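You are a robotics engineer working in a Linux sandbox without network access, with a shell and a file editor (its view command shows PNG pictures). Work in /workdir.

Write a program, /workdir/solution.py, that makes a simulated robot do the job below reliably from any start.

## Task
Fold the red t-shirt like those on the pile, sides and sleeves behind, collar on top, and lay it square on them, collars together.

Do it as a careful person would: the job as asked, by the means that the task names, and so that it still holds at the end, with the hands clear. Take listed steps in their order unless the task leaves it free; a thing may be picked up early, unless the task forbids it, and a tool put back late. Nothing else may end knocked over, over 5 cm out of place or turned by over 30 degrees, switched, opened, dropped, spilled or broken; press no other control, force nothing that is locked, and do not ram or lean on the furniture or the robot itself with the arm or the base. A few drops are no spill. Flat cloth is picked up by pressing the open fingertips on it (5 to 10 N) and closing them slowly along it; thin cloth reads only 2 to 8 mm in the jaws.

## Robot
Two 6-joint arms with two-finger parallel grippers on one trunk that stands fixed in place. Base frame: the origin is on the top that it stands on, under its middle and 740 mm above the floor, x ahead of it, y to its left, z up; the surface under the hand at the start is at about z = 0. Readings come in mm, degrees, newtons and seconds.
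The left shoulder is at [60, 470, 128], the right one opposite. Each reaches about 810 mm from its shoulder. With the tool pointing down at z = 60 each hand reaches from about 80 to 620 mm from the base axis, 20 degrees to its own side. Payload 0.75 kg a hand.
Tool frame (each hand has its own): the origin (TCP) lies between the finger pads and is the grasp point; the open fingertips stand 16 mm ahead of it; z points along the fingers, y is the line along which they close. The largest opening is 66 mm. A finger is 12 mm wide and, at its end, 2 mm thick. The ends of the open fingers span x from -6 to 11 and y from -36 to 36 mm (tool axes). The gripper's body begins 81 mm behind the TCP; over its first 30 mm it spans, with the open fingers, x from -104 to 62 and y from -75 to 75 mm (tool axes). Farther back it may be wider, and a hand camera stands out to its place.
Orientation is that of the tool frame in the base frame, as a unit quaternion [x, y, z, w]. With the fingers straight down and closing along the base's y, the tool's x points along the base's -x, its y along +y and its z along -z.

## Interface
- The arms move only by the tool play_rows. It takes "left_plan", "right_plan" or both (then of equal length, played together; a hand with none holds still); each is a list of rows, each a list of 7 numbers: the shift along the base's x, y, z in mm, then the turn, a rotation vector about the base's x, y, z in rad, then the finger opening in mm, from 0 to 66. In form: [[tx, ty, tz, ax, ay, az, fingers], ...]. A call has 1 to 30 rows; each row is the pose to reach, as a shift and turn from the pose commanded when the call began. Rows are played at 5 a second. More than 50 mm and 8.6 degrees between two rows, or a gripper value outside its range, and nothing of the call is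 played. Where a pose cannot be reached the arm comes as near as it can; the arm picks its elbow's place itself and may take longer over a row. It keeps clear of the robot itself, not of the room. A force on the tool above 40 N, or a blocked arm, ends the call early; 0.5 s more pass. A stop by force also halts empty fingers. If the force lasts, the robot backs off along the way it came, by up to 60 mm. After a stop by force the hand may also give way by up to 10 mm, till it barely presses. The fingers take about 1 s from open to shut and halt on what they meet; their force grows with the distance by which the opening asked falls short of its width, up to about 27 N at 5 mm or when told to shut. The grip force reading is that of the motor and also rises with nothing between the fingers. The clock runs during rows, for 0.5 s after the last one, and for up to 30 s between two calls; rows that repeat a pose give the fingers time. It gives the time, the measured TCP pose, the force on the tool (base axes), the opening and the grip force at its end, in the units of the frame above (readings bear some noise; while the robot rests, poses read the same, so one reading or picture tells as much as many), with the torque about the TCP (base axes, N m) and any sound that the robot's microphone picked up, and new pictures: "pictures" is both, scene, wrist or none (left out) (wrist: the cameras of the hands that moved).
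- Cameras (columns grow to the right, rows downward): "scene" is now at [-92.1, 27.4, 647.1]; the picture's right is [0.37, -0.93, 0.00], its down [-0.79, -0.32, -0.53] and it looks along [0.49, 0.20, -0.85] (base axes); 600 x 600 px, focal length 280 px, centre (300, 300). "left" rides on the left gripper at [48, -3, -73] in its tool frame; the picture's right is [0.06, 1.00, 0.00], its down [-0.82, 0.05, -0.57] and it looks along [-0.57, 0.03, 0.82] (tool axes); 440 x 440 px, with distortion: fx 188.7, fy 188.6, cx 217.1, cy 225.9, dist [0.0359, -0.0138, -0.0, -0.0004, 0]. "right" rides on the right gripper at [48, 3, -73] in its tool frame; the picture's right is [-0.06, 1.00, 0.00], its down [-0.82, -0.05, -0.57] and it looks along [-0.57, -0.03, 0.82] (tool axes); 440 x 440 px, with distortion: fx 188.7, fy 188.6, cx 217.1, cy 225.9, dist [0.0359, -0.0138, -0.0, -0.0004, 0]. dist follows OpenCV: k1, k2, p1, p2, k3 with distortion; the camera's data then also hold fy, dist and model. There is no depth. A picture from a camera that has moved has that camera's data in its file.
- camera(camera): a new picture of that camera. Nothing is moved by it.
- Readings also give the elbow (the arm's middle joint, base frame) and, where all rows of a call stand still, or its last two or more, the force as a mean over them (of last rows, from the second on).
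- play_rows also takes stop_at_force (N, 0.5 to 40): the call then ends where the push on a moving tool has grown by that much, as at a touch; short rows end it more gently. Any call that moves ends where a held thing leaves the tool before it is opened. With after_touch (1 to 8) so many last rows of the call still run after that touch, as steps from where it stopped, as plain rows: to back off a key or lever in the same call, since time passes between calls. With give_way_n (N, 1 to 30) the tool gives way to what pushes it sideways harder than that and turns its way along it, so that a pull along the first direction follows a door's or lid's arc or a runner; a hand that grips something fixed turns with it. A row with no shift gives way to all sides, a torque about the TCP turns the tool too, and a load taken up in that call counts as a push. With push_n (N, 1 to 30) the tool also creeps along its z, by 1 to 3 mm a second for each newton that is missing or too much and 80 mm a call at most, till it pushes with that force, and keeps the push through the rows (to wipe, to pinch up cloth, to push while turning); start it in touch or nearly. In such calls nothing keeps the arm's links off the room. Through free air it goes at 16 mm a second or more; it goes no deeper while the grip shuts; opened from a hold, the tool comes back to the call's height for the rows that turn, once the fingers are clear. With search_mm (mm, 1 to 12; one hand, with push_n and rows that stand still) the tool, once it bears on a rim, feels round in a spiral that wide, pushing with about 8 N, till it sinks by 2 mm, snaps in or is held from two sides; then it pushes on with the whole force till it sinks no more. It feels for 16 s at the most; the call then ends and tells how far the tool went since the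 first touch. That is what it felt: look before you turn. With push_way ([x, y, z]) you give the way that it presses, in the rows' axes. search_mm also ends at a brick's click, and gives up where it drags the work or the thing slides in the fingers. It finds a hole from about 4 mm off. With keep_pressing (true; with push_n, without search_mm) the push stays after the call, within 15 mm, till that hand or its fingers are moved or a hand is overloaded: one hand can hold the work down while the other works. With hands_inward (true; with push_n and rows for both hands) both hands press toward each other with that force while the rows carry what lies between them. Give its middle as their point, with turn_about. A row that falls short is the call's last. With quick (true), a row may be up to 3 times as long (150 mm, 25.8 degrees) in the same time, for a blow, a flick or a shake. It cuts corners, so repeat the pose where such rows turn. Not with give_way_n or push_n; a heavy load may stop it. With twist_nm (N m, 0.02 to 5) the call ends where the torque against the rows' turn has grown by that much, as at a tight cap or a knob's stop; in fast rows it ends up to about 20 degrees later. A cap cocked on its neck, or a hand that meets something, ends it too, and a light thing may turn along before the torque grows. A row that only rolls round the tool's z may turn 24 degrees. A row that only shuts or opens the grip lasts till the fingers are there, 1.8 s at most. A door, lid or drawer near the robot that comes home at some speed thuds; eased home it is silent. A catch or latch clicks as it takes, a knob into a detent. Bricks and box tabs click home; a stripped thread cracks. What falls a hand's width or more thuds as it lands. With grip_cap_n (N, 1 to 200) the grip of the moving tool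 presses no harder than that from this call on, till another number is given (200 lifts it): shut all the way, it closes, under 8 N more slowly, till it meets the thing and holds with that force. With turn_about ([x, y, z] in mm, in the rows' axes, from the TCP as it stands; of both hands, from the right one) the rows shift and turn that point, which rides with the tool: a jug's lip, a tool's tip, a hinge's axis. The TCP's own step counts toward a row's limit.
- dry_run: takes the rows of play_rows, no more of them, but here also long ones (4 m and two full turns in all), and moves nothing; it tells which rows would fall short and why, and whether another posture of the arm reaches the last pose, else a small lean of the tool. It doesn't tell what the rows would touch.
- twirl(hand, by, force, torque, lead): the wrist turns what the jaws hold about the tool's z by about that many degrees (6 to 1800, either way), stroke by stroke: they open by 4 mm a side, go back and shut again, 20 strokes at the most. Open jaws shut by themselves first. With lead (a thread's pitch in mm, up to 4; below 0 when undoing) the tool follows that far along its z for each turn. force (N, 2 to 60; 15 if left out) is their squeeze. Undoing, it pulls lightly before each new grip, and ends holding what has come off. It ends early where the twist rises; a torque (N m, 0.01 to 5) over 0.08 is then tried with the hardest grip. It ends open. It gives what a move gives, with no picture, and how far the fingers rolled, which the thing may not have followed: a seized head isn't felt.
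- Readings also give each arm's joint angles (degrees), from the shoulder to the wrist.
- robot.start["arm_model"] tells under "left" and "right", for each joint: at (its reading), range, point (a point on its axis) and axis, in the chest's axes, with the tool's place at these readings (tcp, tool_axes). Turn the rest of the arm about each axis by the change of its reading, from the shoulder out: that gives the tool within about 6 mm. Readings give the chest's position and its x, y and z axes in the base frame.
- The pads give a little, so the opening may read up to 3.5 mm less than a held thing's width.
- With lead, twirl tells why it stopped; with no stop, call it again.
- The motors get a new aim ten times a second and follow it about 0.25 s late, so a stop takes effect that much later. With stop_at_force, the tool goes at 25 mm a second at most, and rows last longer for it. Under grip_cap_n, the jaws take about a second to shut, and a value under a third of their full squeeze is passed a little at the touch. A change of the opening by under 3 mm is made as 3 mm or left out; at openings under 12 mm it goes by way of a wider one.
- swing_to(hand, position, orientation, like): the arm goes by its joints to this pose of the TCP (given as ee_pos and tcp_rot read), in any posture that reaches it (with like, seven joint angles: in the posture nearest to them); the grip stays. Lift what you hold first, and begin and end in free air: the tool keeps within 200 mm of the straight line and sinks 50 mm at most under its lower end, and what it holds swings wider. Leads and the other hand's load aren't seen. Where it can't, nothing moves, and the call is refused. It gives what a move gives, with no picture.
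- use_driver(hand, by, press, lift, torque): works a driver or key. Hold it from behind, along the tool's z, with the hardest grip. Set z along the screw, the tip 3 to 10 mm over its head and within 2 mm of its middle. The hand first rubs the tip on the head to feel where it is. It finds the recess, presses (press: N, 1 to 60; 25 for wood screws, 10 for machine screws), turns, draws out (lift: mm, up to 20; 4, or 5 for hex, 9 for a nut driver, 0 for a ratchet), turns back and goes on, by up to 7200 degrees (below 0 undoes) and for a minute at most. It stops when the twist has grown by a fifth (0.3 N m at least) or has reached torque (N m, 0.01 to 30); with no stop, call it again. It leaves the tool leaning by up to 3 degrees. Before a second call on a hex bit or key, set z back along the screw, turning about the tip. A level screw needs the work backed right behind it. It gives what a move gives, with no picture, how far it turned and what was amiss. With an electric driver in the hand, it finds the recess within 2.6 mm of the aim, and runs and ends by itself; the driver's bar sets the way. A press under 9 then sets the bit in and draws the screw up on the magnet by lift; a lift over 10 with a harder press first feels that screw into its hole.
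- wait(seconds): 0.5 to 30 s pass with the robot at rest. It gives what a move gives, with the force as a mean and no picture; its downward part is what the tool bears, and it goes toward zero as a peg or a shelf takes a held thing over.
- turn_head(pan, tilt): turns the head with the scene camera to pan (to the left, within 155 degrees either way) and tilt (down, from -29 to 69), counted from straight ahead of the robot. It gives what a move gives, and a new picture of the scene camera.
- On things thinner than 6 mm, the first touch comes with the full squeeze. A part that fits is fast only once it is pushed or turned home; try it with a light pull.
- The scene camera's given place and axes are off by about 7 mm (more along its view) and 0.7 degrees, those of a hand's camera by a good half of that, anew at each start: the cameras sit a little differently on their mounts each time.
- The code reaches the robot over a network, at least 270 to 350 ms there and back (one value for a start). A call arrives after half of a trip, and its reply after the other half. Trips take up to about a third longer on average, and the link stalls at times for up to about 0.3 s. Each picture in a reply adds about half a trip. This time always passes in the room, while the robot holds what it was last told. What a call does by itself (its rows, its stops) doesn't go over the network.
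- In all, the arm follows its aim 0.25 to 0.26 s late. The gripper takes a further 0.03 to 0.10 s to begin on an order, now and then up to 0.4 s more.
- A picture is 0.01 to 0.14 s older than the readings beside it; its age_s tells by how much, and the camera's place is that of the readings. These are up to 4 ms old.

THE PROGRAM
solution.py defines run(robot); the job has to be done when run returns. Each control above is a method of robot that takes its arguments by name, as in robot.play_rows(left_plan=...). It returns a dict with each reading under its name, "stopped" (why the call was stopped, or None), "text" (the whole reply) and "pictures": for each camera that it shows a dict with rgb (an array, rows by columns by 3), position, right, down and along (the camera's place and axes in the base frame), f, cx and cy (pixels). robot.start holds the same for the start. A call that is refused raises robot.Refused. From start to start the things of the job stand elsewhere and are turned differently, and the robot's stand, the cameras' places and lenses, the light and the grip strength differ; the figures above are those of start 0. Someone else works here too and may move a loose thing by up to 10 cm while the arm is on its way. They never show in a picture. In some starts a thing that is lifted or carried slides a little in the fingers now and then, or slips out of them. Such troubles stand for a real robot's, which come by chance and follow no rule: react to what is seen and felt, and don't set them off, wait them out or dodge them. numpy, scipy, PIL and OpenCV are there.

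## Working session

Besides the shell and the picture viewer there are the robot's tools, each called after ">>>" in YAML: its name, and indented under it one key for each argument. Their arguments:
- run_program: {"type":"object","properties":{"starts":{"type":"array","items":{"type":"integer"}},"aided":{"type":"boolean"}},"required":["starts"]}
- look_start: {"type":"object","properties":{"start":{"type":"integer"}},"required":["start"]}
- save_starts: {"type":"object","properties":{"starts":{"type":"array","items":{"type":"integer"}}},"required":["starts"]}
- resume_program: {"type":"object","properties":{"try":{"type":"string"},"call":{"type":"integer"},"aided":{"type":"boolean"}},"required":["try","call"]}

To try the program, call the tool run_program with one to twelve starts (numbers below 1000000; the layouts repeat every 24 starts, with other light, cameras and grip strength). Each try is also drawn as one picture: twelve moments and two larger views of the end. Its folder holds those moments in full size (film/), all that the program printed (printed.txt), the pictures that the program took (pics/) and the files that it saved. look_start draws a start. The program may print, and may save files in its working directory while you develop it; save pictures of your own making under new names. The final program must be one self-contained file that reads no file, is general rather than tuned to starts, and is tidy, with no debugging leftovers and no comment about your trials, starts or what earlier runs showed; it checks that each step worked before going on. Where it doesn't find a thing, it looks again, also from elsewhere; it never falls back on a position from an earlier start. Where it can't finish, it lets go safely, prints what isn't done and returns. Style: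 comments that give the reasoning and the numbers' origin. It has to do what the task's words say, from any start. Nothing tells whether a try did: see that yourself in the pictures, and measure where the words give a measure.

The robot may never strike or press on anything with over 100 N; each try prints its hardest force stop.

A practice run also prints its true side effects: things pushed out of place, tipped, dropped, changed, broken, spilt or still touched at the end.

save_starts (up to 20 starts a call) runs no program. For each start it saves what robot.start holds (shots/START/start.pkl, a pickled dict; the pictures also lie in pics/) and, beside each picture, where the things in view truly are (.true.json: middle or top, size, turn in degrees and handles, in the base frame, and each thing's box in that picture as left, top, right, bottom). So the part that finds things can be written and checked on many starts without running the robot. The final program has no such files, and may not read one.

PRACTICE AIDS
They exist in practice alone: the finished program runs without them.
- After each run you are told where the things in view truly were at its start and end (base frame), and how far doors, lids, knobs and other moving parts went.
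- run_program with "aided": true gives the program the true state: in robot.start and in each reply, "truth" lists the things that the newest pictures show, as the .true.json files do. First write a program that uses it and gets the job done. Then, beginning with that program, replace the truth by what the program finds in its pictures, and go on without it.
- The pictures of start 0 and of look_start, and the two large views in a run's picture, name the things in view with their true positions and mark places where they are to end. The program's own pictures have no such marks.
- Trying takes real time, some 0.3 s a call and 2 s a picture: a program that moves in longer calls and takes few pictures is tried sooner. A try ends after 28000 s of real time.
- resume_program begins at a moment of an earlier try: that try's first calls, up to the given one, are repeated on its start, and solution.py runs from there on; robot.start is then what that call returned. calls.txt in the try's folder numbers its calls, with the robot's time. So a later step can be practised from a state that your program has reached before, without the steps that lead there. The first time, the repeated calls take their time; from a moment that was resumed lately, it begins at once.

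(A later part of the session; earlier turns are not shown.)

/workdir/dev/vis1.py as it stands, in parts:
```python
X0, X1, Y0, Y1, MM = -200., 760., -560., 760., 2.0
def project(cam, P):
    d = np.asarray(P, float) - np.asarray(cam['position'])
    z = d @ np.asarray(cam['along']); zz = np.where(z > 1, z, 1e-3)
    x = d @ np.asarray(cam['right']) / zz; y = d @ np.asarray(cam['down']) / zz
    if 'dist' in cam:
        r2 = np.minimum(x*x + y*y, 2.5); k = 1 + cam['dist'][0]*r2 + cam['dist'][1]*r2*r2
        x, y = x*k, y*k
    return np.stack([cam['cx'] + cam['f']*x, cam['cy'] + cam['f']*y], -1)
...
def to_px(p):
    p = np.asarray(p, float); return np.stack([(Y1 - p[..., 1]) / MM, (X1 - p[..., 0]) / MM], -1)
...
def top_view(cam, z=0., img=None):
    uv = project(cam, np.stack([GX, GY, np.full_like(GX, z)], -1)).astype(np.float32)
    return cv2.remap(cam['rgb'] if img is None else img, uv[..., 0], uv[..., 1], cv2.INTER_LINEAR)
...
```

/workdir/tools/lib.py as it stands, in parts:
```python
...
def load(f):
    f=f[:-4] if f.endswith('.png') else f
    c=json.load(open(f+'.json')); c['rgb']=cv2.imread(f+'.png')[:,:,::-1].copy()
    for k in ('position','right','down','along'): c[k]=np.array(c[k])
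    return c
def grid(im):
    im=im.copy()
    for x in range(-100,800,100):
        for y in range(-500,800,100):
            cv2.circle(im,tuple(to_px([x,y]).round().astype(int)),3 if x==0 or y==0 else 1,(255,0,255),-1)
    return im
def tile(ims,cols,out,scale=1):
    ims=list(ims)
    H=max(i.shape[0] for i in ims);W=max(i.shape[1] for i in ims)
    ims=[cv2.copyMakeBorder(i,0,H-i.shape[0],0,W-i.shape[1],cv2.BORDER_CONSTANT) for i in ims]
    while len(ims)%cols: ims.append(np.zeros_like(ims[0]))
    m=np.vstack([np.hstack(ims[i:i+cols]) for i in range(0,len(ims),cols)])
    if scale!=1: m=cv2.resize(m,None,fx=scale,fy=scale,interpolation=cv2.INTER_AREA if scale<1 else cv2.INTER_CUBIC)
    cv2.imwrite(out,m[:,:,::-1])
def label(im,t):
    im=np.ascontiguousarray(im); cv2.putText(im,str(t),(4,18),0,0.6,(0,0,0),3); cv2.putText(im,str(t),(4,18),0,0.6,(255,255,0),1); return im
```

View /workdir/out/a.png

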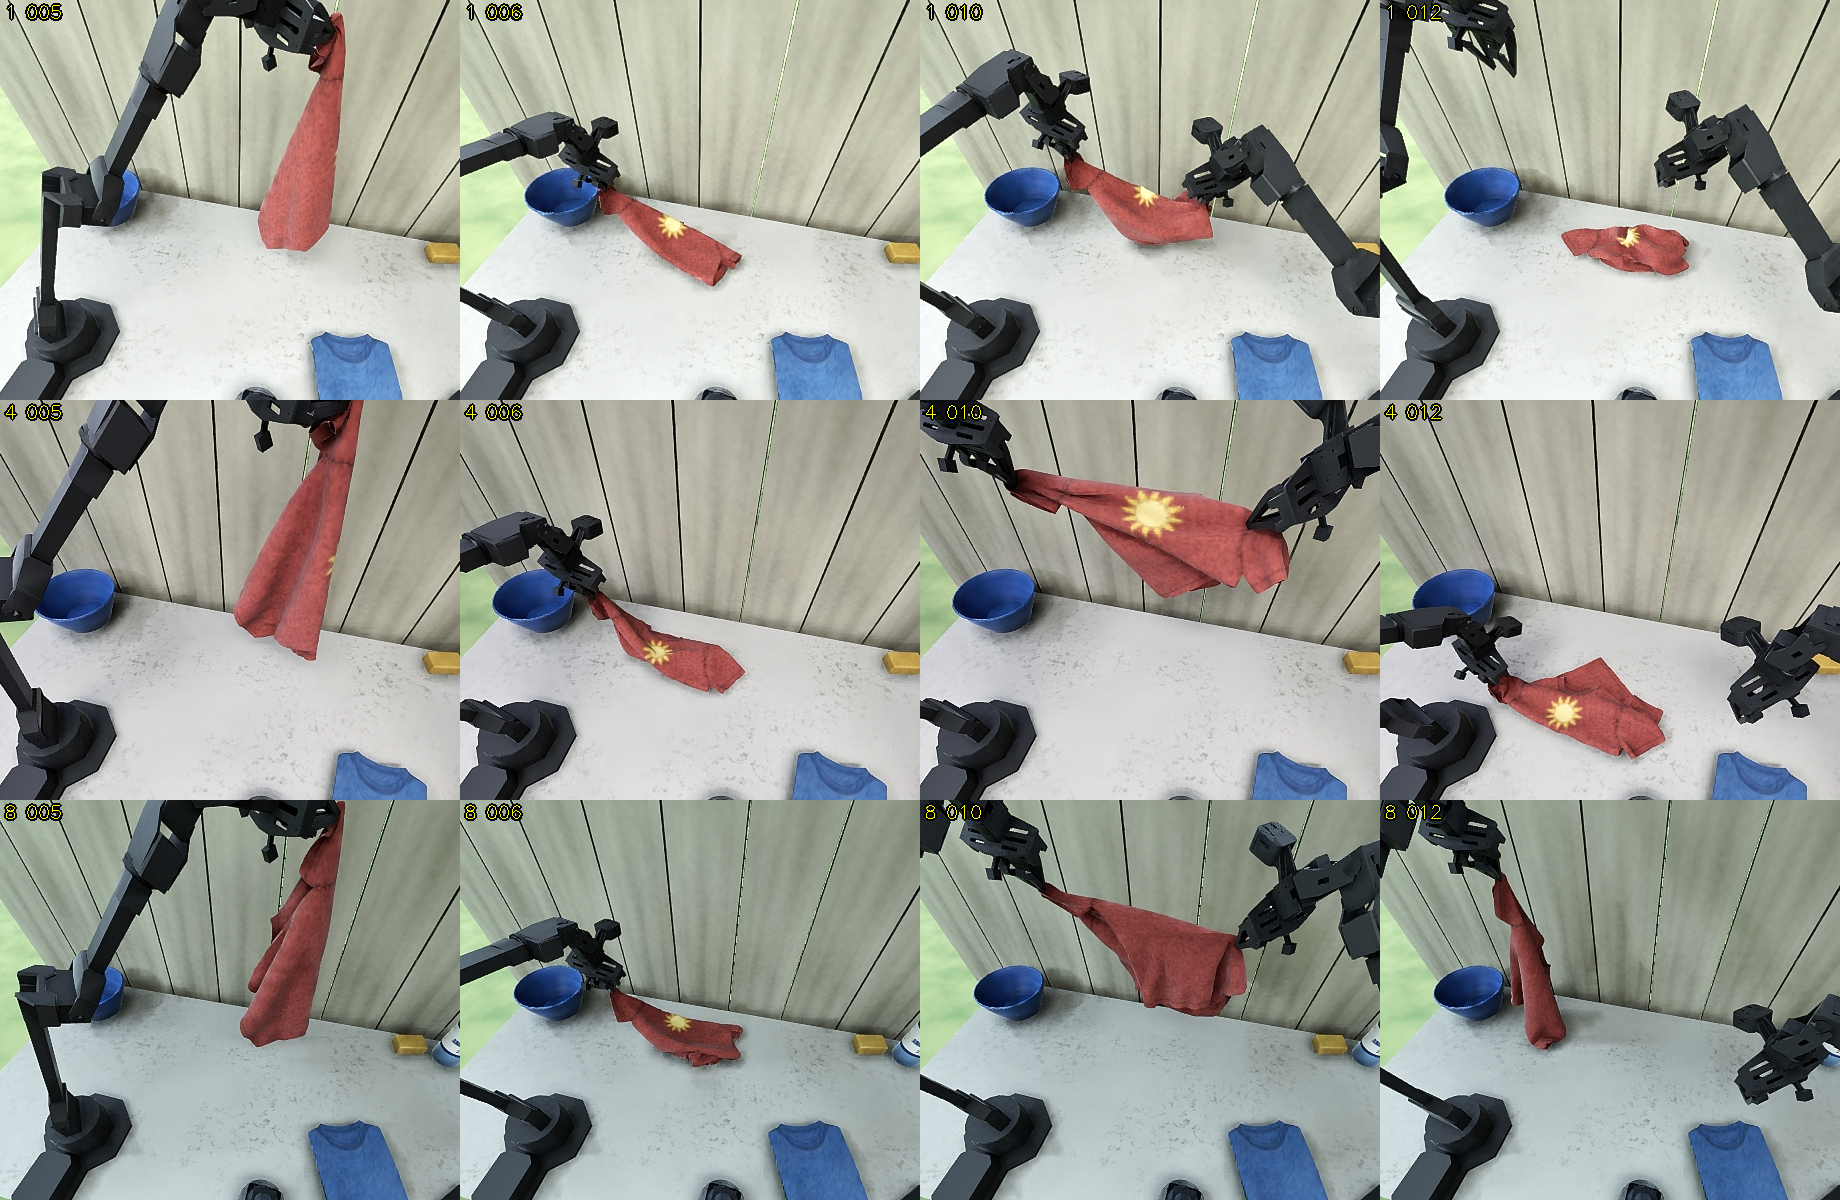

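View /workdir/out/b.png

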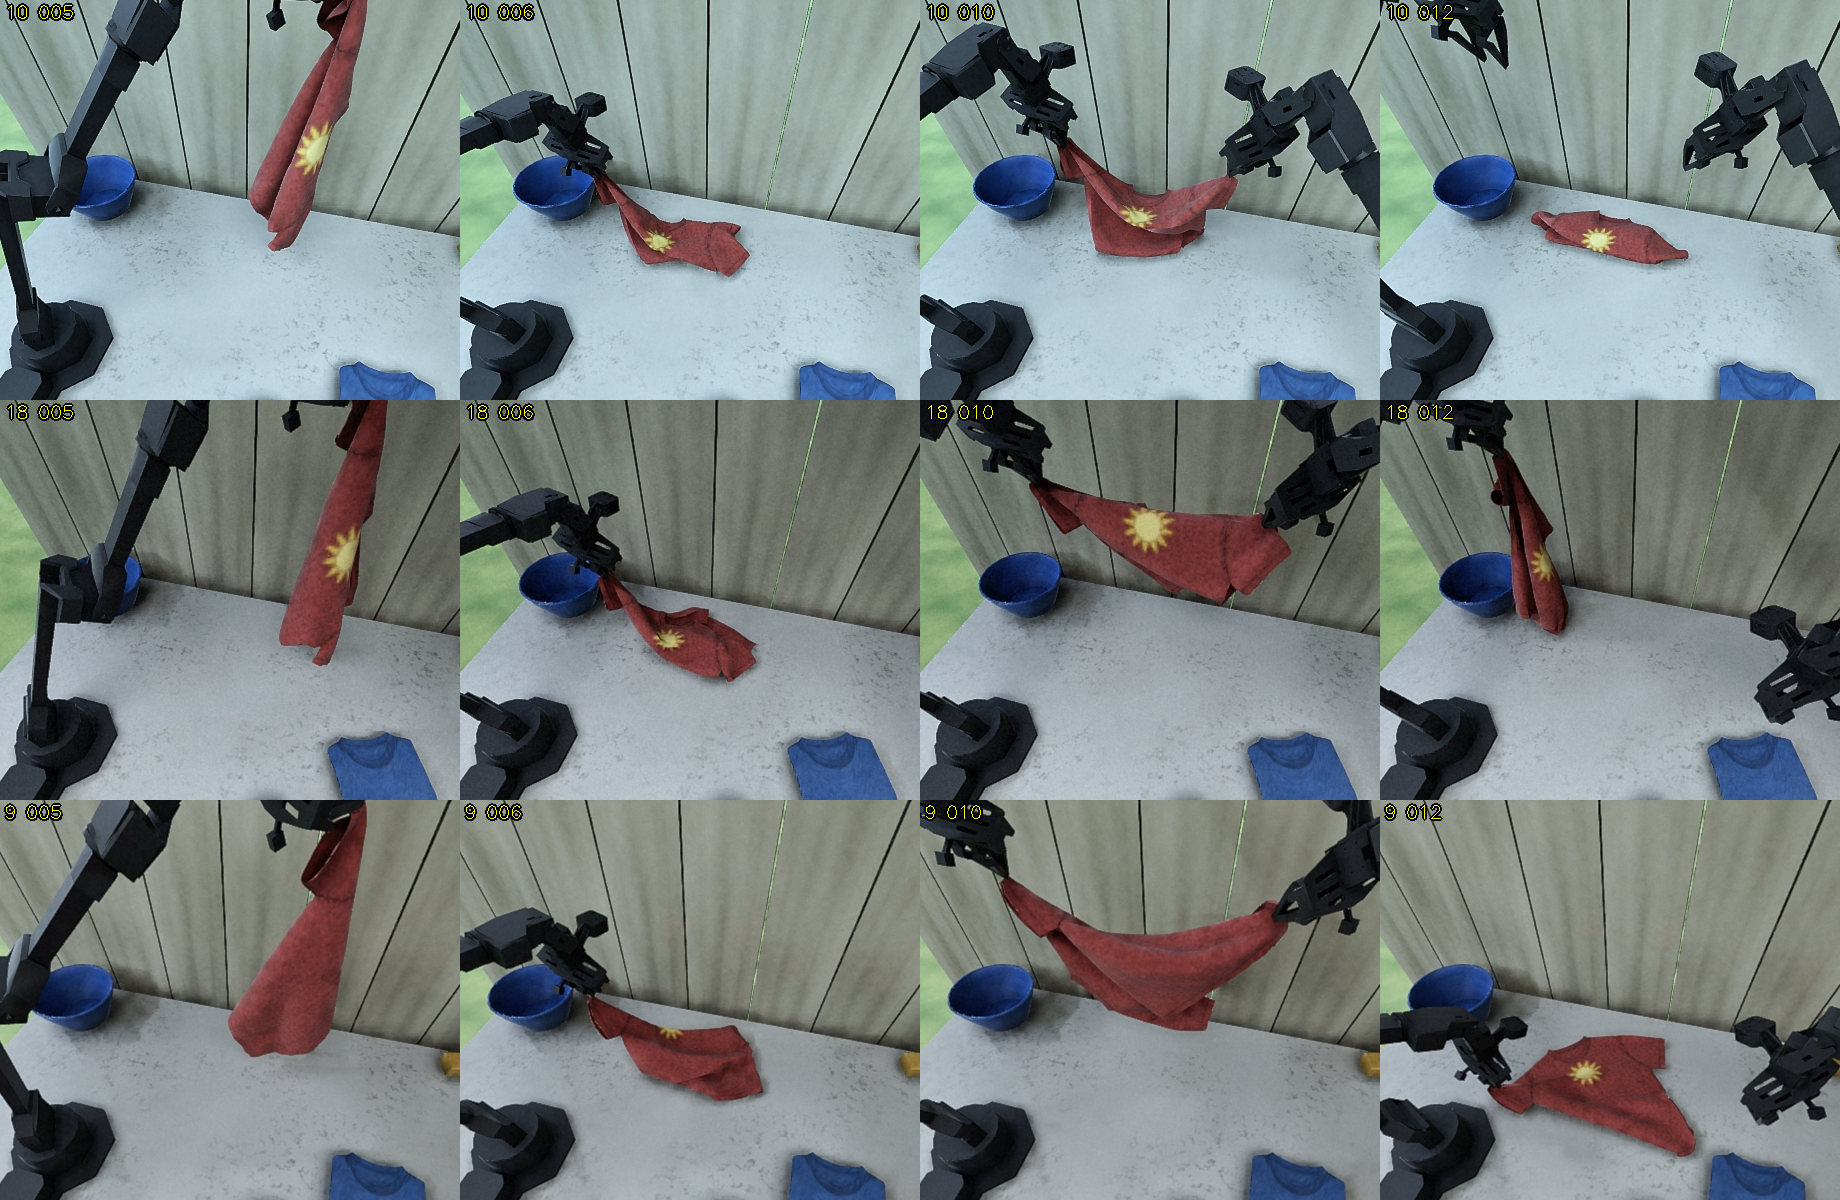

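```bash
cd /workdir; python3 - <<'E'
exec(open('/workdir/tools/lib.py').read())
import re
ims=[]
for d in sorted(glob.glob('runs/006_start*'))+sorted(glob.glob('runs/007_start*')):
    s=int(d.split('start')[1])
    f=d+'/pics/002_left.png'
    if not os.path.exists(f) or s==16: continue
    t=[x for x in json.load(open(f'shots/{s}/pics/000_scene.true.json'))['things'] if x['name'].startswith('red')][0]
    c=load(f); im=c['rgb'].copy()
    uv=project(c,t['own_corners'][3]); cv2.circle(im,tuple(uv.round().astype(int)),5,(0,255,0),1)
    ims.append(label(im[80:320,100:340].copy(),s))
tile(ims,8,'out/a.png')
c=load('runs/007_start9/pics/012_scene.png')
im=grid(top_view(c))
for p in [[366.0, 120.0, 2.0], [210.0, -65.0, 11.0], [489.0, 66.0, 4.0], [200.0, 425.0, 41.0],[402,306,2]]:
    cv2.circle(im,tuple(to_px(p).round().astype(int)),3,(0,255,0),1)
tile([im[60:360,100:480]],1,'out/b.png',3)
E
```

```text
(no output)
```

View /workdir/out/a.png

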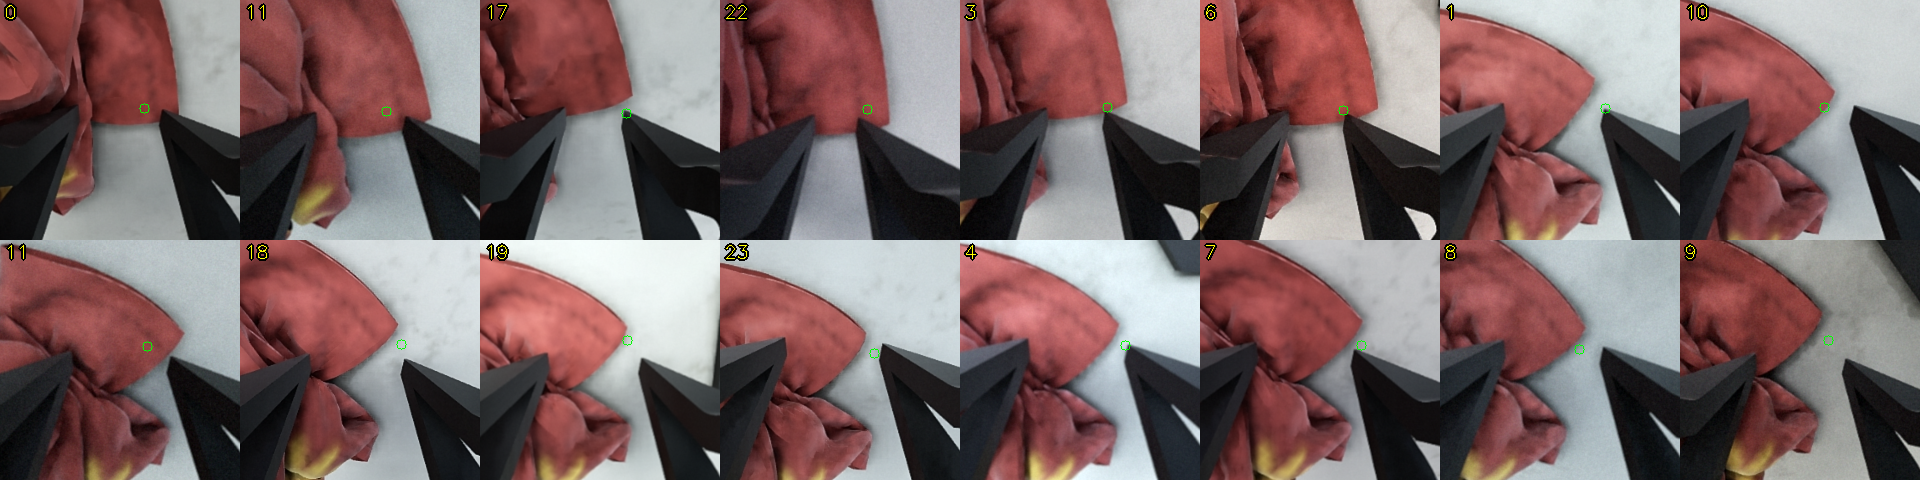

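View /workdir/out/b.png

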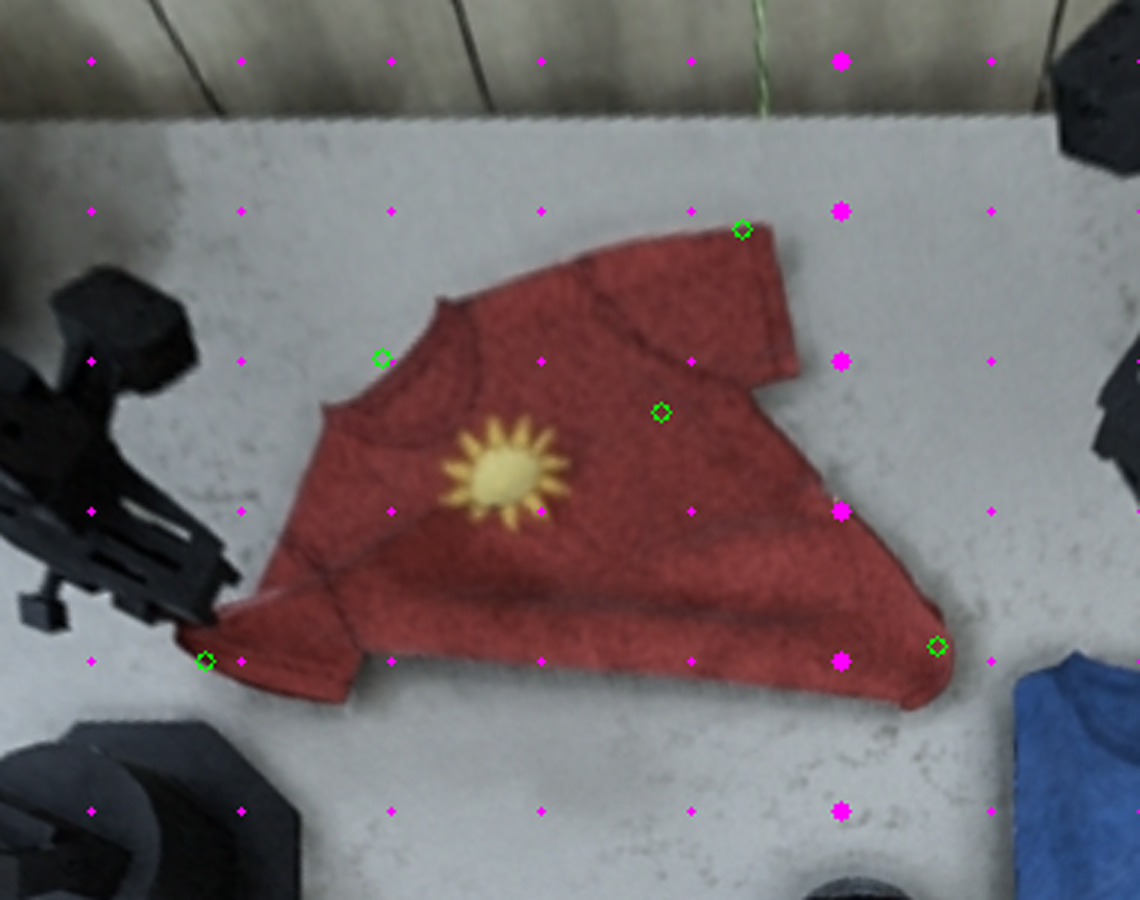

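```bash
cd /workdir; python3 - <<'E'
exec(open('/workdir/tools/lib.py').read())
# wall plane: project scene and wrist pictures on candidate planes x=const and compare
for s in [0,13,20,9]:
    d=pickle.load(open(f'shots/{s}/start.pkl','rb'))
    t=json.load(open(f'shots/{s}/pics/000_scene.true.json'))['things']
    bx=[x['centre'][0] for x in t if 'bottle' in x['name']][0]
    c=d['pictures']['scene']
    tv=top_view(c).astype(float).mean(2)
    prof=np.median(tv[:,230:480],axis=1); g=np.diff(cv2.GaussianBlur(prof[:,None],(1,5),1)[:,0])
    i=np.argmax(g[:200]); edge=X1-(i+.5)*MM
    # plank spacing on plane x=edge
    ys=np.arange(500,-400,-1.); zs=np.arange(250,50,-4.)
    P=np.stack(np.broadcast_arrays(edge,ys[None,:],zs[:,None]),-1)
    uv=project(c,P).astype(np.float32); w=cv2.remap(c['rgb'],uv[...,0],uv[...,1],cv2.INTER_LINEAR).astype(float).mean(2)
    p=np.median(w,0); from scipy.signal import find_peaks
    pk=find_peaks(-p,prominence=20)[0]
    print(s,'bottle',bx,'edge',edge,'planks',ys[pk],np.diff(ys[pk]), 'cam',c['position'])
ims=[]
for s in range(24):
    if s==2: continue
    d=pickle.load(open(f'shots/{s}/start.pkl','rb')); c=d['pictures']['scene']
    t=[x for x in json.load(open(f'shots/{s}/pics/000_scene.true.json'))['things'] if x['name'].startswith('red')][0]
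    tv=top_view(c); q=to_px(t['centre']).astype(int)
    ims.append(label(cv2.resize(tv[q[1]-80:q[1]+80,q[0]-80:q[0]+80],None,fx=2,fy=2,interpolation=cv2.INTER_CUBIC),s))
tile(ims,6,'out/a.png')
E
```

```text
0 bottle 600.0 edge 673.0 planks [ 423.  240.  150. -126. -307.] [-183.  -90. -276. -181.] cam [-92.1  27.4 647.1]
13 bottle 450.0 edge 515.0 planks [ 375.  293.  196.  107.   19.   14. -162. -285. -341.] [ -82.  -97.  -89.  -88.   -5. -176. -123.  -56.] cam [-105.6   22.5  634.6]
20 bottle 450.0 edge 527.0 planks [ 391.  304.  207.   23. -158.] [ -87.  -97. -184. -181.] cam [-115.4   38.4  634.6]
9 bottle 500.0 edge 569.0 planks [416. 235. 146.] [-181.  -89.] cam [-119.8   43.1  634.5]
```

View /workdir/out/a.png

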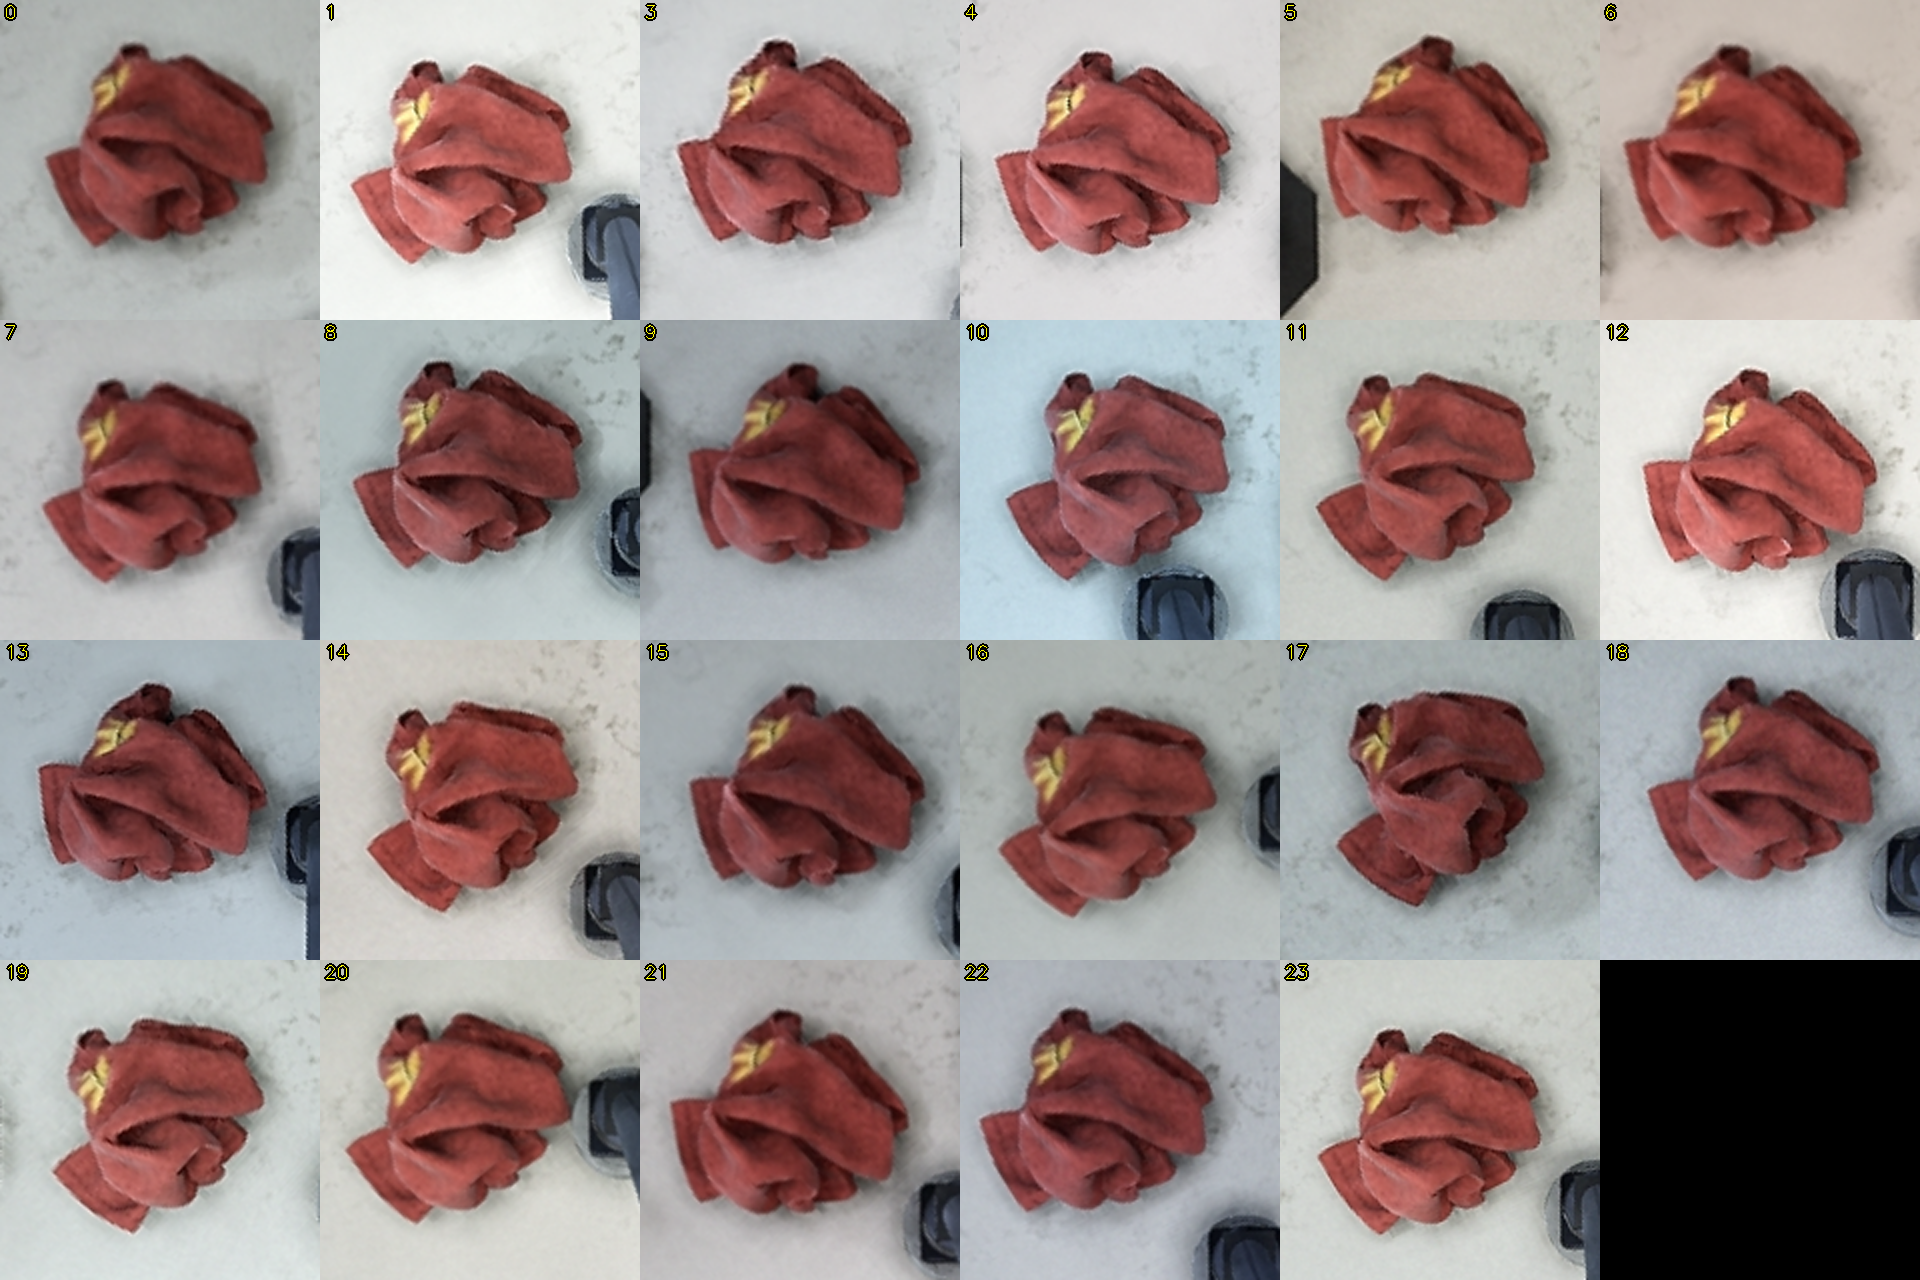

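```bash
cd /workdir; ls; ls dev tools runs | head -100; cat dev/base1.py; cat dev/vis1.py; cat tools/lib.py
```

```text
dev
out
pics
runs
shots
solution.py
start0
tools
dev:
base0.py
base1.py
exp1.py
exp2.py
exp3.py
vis1.py

runs:
002_start1
005_start0
006_start0
006_start11
006_start17
006_start22
006_start3
006_start6
007_start1
007_start10
007_start11
007_start16
007_start18
007_start19
007_start2
007_start23
007_start4
007_start7
007_start8
007_start9

tools:
lib.py
mont.py
montage_starts.py
import time, math, pickle
import numpy as np
import cv2
from scipy.spatial.transform import Rotation as Rot, Slerp

HANDS = ('left', 'right')
SHOULDER = {'left': np.array([60., 470, 128]), 'right': np.array([60., -470, 128])}
DOWN = Rot.from_quat([0, 1, 0, 0])
def unit(v):
    v = np.asarray(v, float); return v / (np.linalg.norm(v) + 1e-12)
def down(yaw=0.0):
    return Rot.from_euler('z', yaw, degrees=True) * DOWN
def bearing(h, p):
    d = np.asarray(p)[:2] - SHOULDER[h][:2]
    return math.degrees(math.atan2(d[1], d[0]))
def tool(h, p, tilt=0, roll=0, head=None):
    """fingers point down, lifted by tilt away from the arm's foot; roll about the fingers"""
    b = bearing(h, p) if head is None else head
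    return Rot.from_euler('z', b, degrees=True) * Rot.from_euler('y', -tilt, degrees=True) * Rot.from_euler('z', roll, degrees=True) * DOWN
def ik(h, p, R):
    M = R.as_matrix()
    w = np.asarray(p, float) - 199.7 * M[:, 2] - SHOULDER[h]
    q1 = math.atan2(w[1], w[0]); r = math.hypot(w[0], w[1]); d = math.hypot(r, w[2])
    if d > 604: return None
    a = math.acos(np.clip((305.9**2 + d*d - 300**2) / (2*305.9*d), -1, 1))
    e = math.acos(np.clip((305.9**2 + 300**2 - d*d) / (2*305.9*300), -1, 1))
    up = math.atan2(r, w[2]) - a
    fore = up + math.pi - e
    F = (Rot.from_euler('z', q1) * Rot.from_euler('y', fore)).as_matrix()
    L = F.T @ M
    q5 = math.atan2(L[1, 2], L[0, 2]); q6 = math.acos(np.clip(L[2, 2], -1, 1)); q7 = math.atan2(L[2, 1], -L[2, 0])
    q = np.degrees([q1, up, fore - up, q5, q6, q7]); q[1] -= 11.3; q[2] += 11.3
    return q

class Bot:
    def __init__(s, robot):
        s.r = robot; s.last = robot.start
        s.grip = {h: min(66, max(0, robot.start[h + '_grip_width'])) for h in HANDS}
        s.cmd = {h: (s.pos(h), s.rot(h)) for h in HANDS}
        s.t0 = time.time(); s.truth = None
    def pos(s, h): return np.array(s.last[h + '_ee_pos'], float)
    def rot(s, h): return Rot.from_quat(s.last[h + '_tcp_rot'])
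    def take(s, r):
        s.last = r
        for t in r.get('truth') or []:
            if t['name'].startswith('red'): s.truth = t
        return r
    def go(s, *legs, quick=False, pictures=None, **kw):
        """legs: dicts {hand: (p, R, grip), 'v': mm/s, 'rows': least rows}"""
        lim = (145, 25) if quick else (48, 8.3)
        hands = [h for h in HANDS if any(h in l for l in legs)]
        cur = {h: (*s.cmd[h], s.grip[h]) for h in hands}
        rows = []
        for l in legs:
            to = {}
            n = l.get('rows', 1)
            for h in hands:
                g = l.get(h, (None, None, None))
                to[h] = (cur[h][0] if g[0] is None else np.array(g[0], float), cur[h][1] if g[1] is None else g[1], cur[h][2] if g[2] is None else g[2])
                n = max(n, math.ceil(np.linalg.norm(to[h][0] - cur[h][0]) / min(lim[0], l.get('v', 1e9) / 5) - 1e-6),
                        math.ceil(np.degrees((to[h][1] * cur[h][1].inv()).magnitude()) / lim[1] - 1e-6))
            for k in range(1, n + 1):
                f = k / n
                rows.append({h: (cur[h][0] + f * (to[h][0] - cur[h][0]), Rot.from_rotvec(f * (to[h][1] * cur[h][1].inv()).as_rotvec()) * cur[h][1],
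                                 cur[h][2] + f * (to[h][2] - cur[h][2]) if l.get('ramp') else to[h][2]) for h in hands})
            cur = to
        while rows:
            part, rows = rows[:30], rows[30:]
            plans = {h + '_plan': [[float(x) for x in (*(r[h][0] - s.cmd[h][0]), *(r[h][1] * s.cmd[h][1].inv()).as_rotvec(), r[h][2])] for r in part] for h in hands}
            extra = dict(kw)
            if quick: extra['quick'] = True
            if pictures and not rows: extra['pictures'] = pictures
            r = s.take(s.r.play_rows(**plans, **extra))
            odd = r['stopped'] or 'out of reach' in r['text']
            for h in hands:
                s.grip[h] = part[-1][h][2]
                s.cmd[h] = (s.pos(h), s.rot(h)) if odd or 'push_n' in kw else part[-1][h][:2]
            if odd:
                print('ODD', r['stopped'], [l for l in r['text'].split('\n') if 'reach' in l or 'stop' in l], flush=True)
                break
        return r
    def head(s, pan, tilt): return s.take(s.r.turn_head(pan=pan, tilt=tilt))
    def show(s, tag, h=None):
        r = s.last
        for hh in ([h] if h else HANDS):
            print(tag, hh, 't', r['time_s'], 'real %.0f' % (time.time() - s.t0), r[hh + '_ee_pos'], 'cmd', s.cmd[hh][0].round(1), r[hh + '_force'], 'w', r[hh + '_grip_width'], r[hh + '_finger_force'], r['stopped'], flush=True)
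    def tr(s):
        t = s.truth; print('   truth', t['own_corners'], t['neck'], t['lies_open'], t['top_z'], flush=True)
        return np.array(t['own_corners'])
X0, X1, Y0, Y1, MM = -200., 760., -560., 760., 2.0
def project(cam, P):
    d = np.asarray(P, float) - np.asarray(cam['position'])
    z = d @ np.asarray(cam['along']); zz = np.where(z > 1, z, 1e-3)
    x = d @ np.asarray(cam['right']) / zz; y = d @ np.asarray(cam['down']) / zz
    if 'dist' in cam:
        r2 = np.minimum(x*x + y*y, 2.5); k = 1 + cam['dist'][0]*r2 + cam['dist'][1]*r2*r2
        x, y = x*k, y*k
    return np.stack([cam['cx'] + cam['f']*x, cam['cy'] + cam['f']*y], -1)
def ray(cam, uv):
    uv = np.asarray(uv, float)
    x = (uv[..., 0] - cam['cx']) / cam['f']; y = (uv[..., 1] - cam['cy']) / cam['f']
    if 'dist' in cam:
        x0, y0 = x, y
        for _ in range(5):
            r2 = x*x + y*y; k = 1 + cam['dist'][0]*r2 + cam['dist'][1]*r2*r2
            x, y = x0/k, y0/k
    return np.asarray(cam['along']) + x[..., None]*np.asarray(cam['right']) + y[..., None]*np.asarray(cam['down'])
def on_plane(cam, uv, z=0.):
    d = ray(cam, uv); p = np.asarray(cam['position'])
    return p + d * ((z - p[2]) / d[..., 2])[..., None]
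GX, GY = np.meshgrid(np.arange(X1, X0, -MM), np.arange(Y1, Y0, -MM), indexing='ij')
def to_px(p):
    p = np.asarray(p, float); return np.stack([(Y1 - p[..., 1]) / MM, (X1 - p[..., 0]) / MM], -1)
def to_mm(q):
    q = np.asarray(q, float); return np.stack([X1 - q[..., 1]*MM, Y1 - q[..., 0]*MM], -1)
def top_view(cam, z=0., img=None):
    uv = project(cam, np.stack([GX, GY, np.full_like(GX, z)], -1)).astype(np.float32)
    return cv2.remap(cam['rgb'] if img is None else img, uv[..., 0], uv[..., 1], cv2.INTER_LINEAR)
def red_mask(rgb):
    f = cv2.GaussianBlur(rgb, (3, 3), 0.7).astype(np.float32) + 4
    r, g, b = f[..., 0], f[..., 1], f[..., 2]
    red = (r > 1.55*g) & (r > 1.55*b) & (r > 35)
    sun = (r > 1.35*b) & (g > 1.25*b) & (r > 100) & (r > 0.95*g)
    return red, sun
import json,glob,sys,os
exec(open('/workdir/dev/base1.py').read()); exec(open('/workdir/dev/vis1.py').read())
def load(f):
    f=f[:-4] if f.endswith('.png') else f
    c=json.load(open(f+'.json')); c['rgb']=cv2.imread(f+'.png')[:,:,::-1].copy()
    for k in ('position','right','down','along'): c[k]=np.array(c[k])
    return c
def grid(im):
    im=im.copy()
    for x in range(-100,800,100):
        for y in range(-500,800,100):
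            cv2.circle(im,tuple(to_px([x,y]).round().astype(int)),3 if x==0 or y==0 else 1,(255,0,255),-1)
    return im
def tile(ims,cols,out,scale=1):
    ims=list(ims)
    H=max(i.shape[0] for i in ims);W=max(i.shape[1] for i in ims)
    ims=[cv2.copyMakeBorder(i,0,H-i.shape[0],0,W-i.shape[1],cv2.BORDER_CONSTANT) for i in ims]
    while len(ims)%cols: ims.append(np.zeros_like(ims[0]))
    m=np.vstack([np.hstack(ims[i:i+cols]) for i in range(0,len(ims),cols)])
    if scale!=1: m=cv2.resize(m,None,fx=scale,fy=scale,interpolation=cv2.INTER_AREA if scale<1 else cv2.INTER_CUBIC)
    cv2.imwrite(out,m[:,:,::-1])
def label(im,t):
    im=np.ascontiguousarray(im); cv2.putText(im,str(t),(4,18),0,0.6,(0,0,0),3); cv2.putText(im,str(t),(4,18),0,0.6,(255,255,0),1); return im
```

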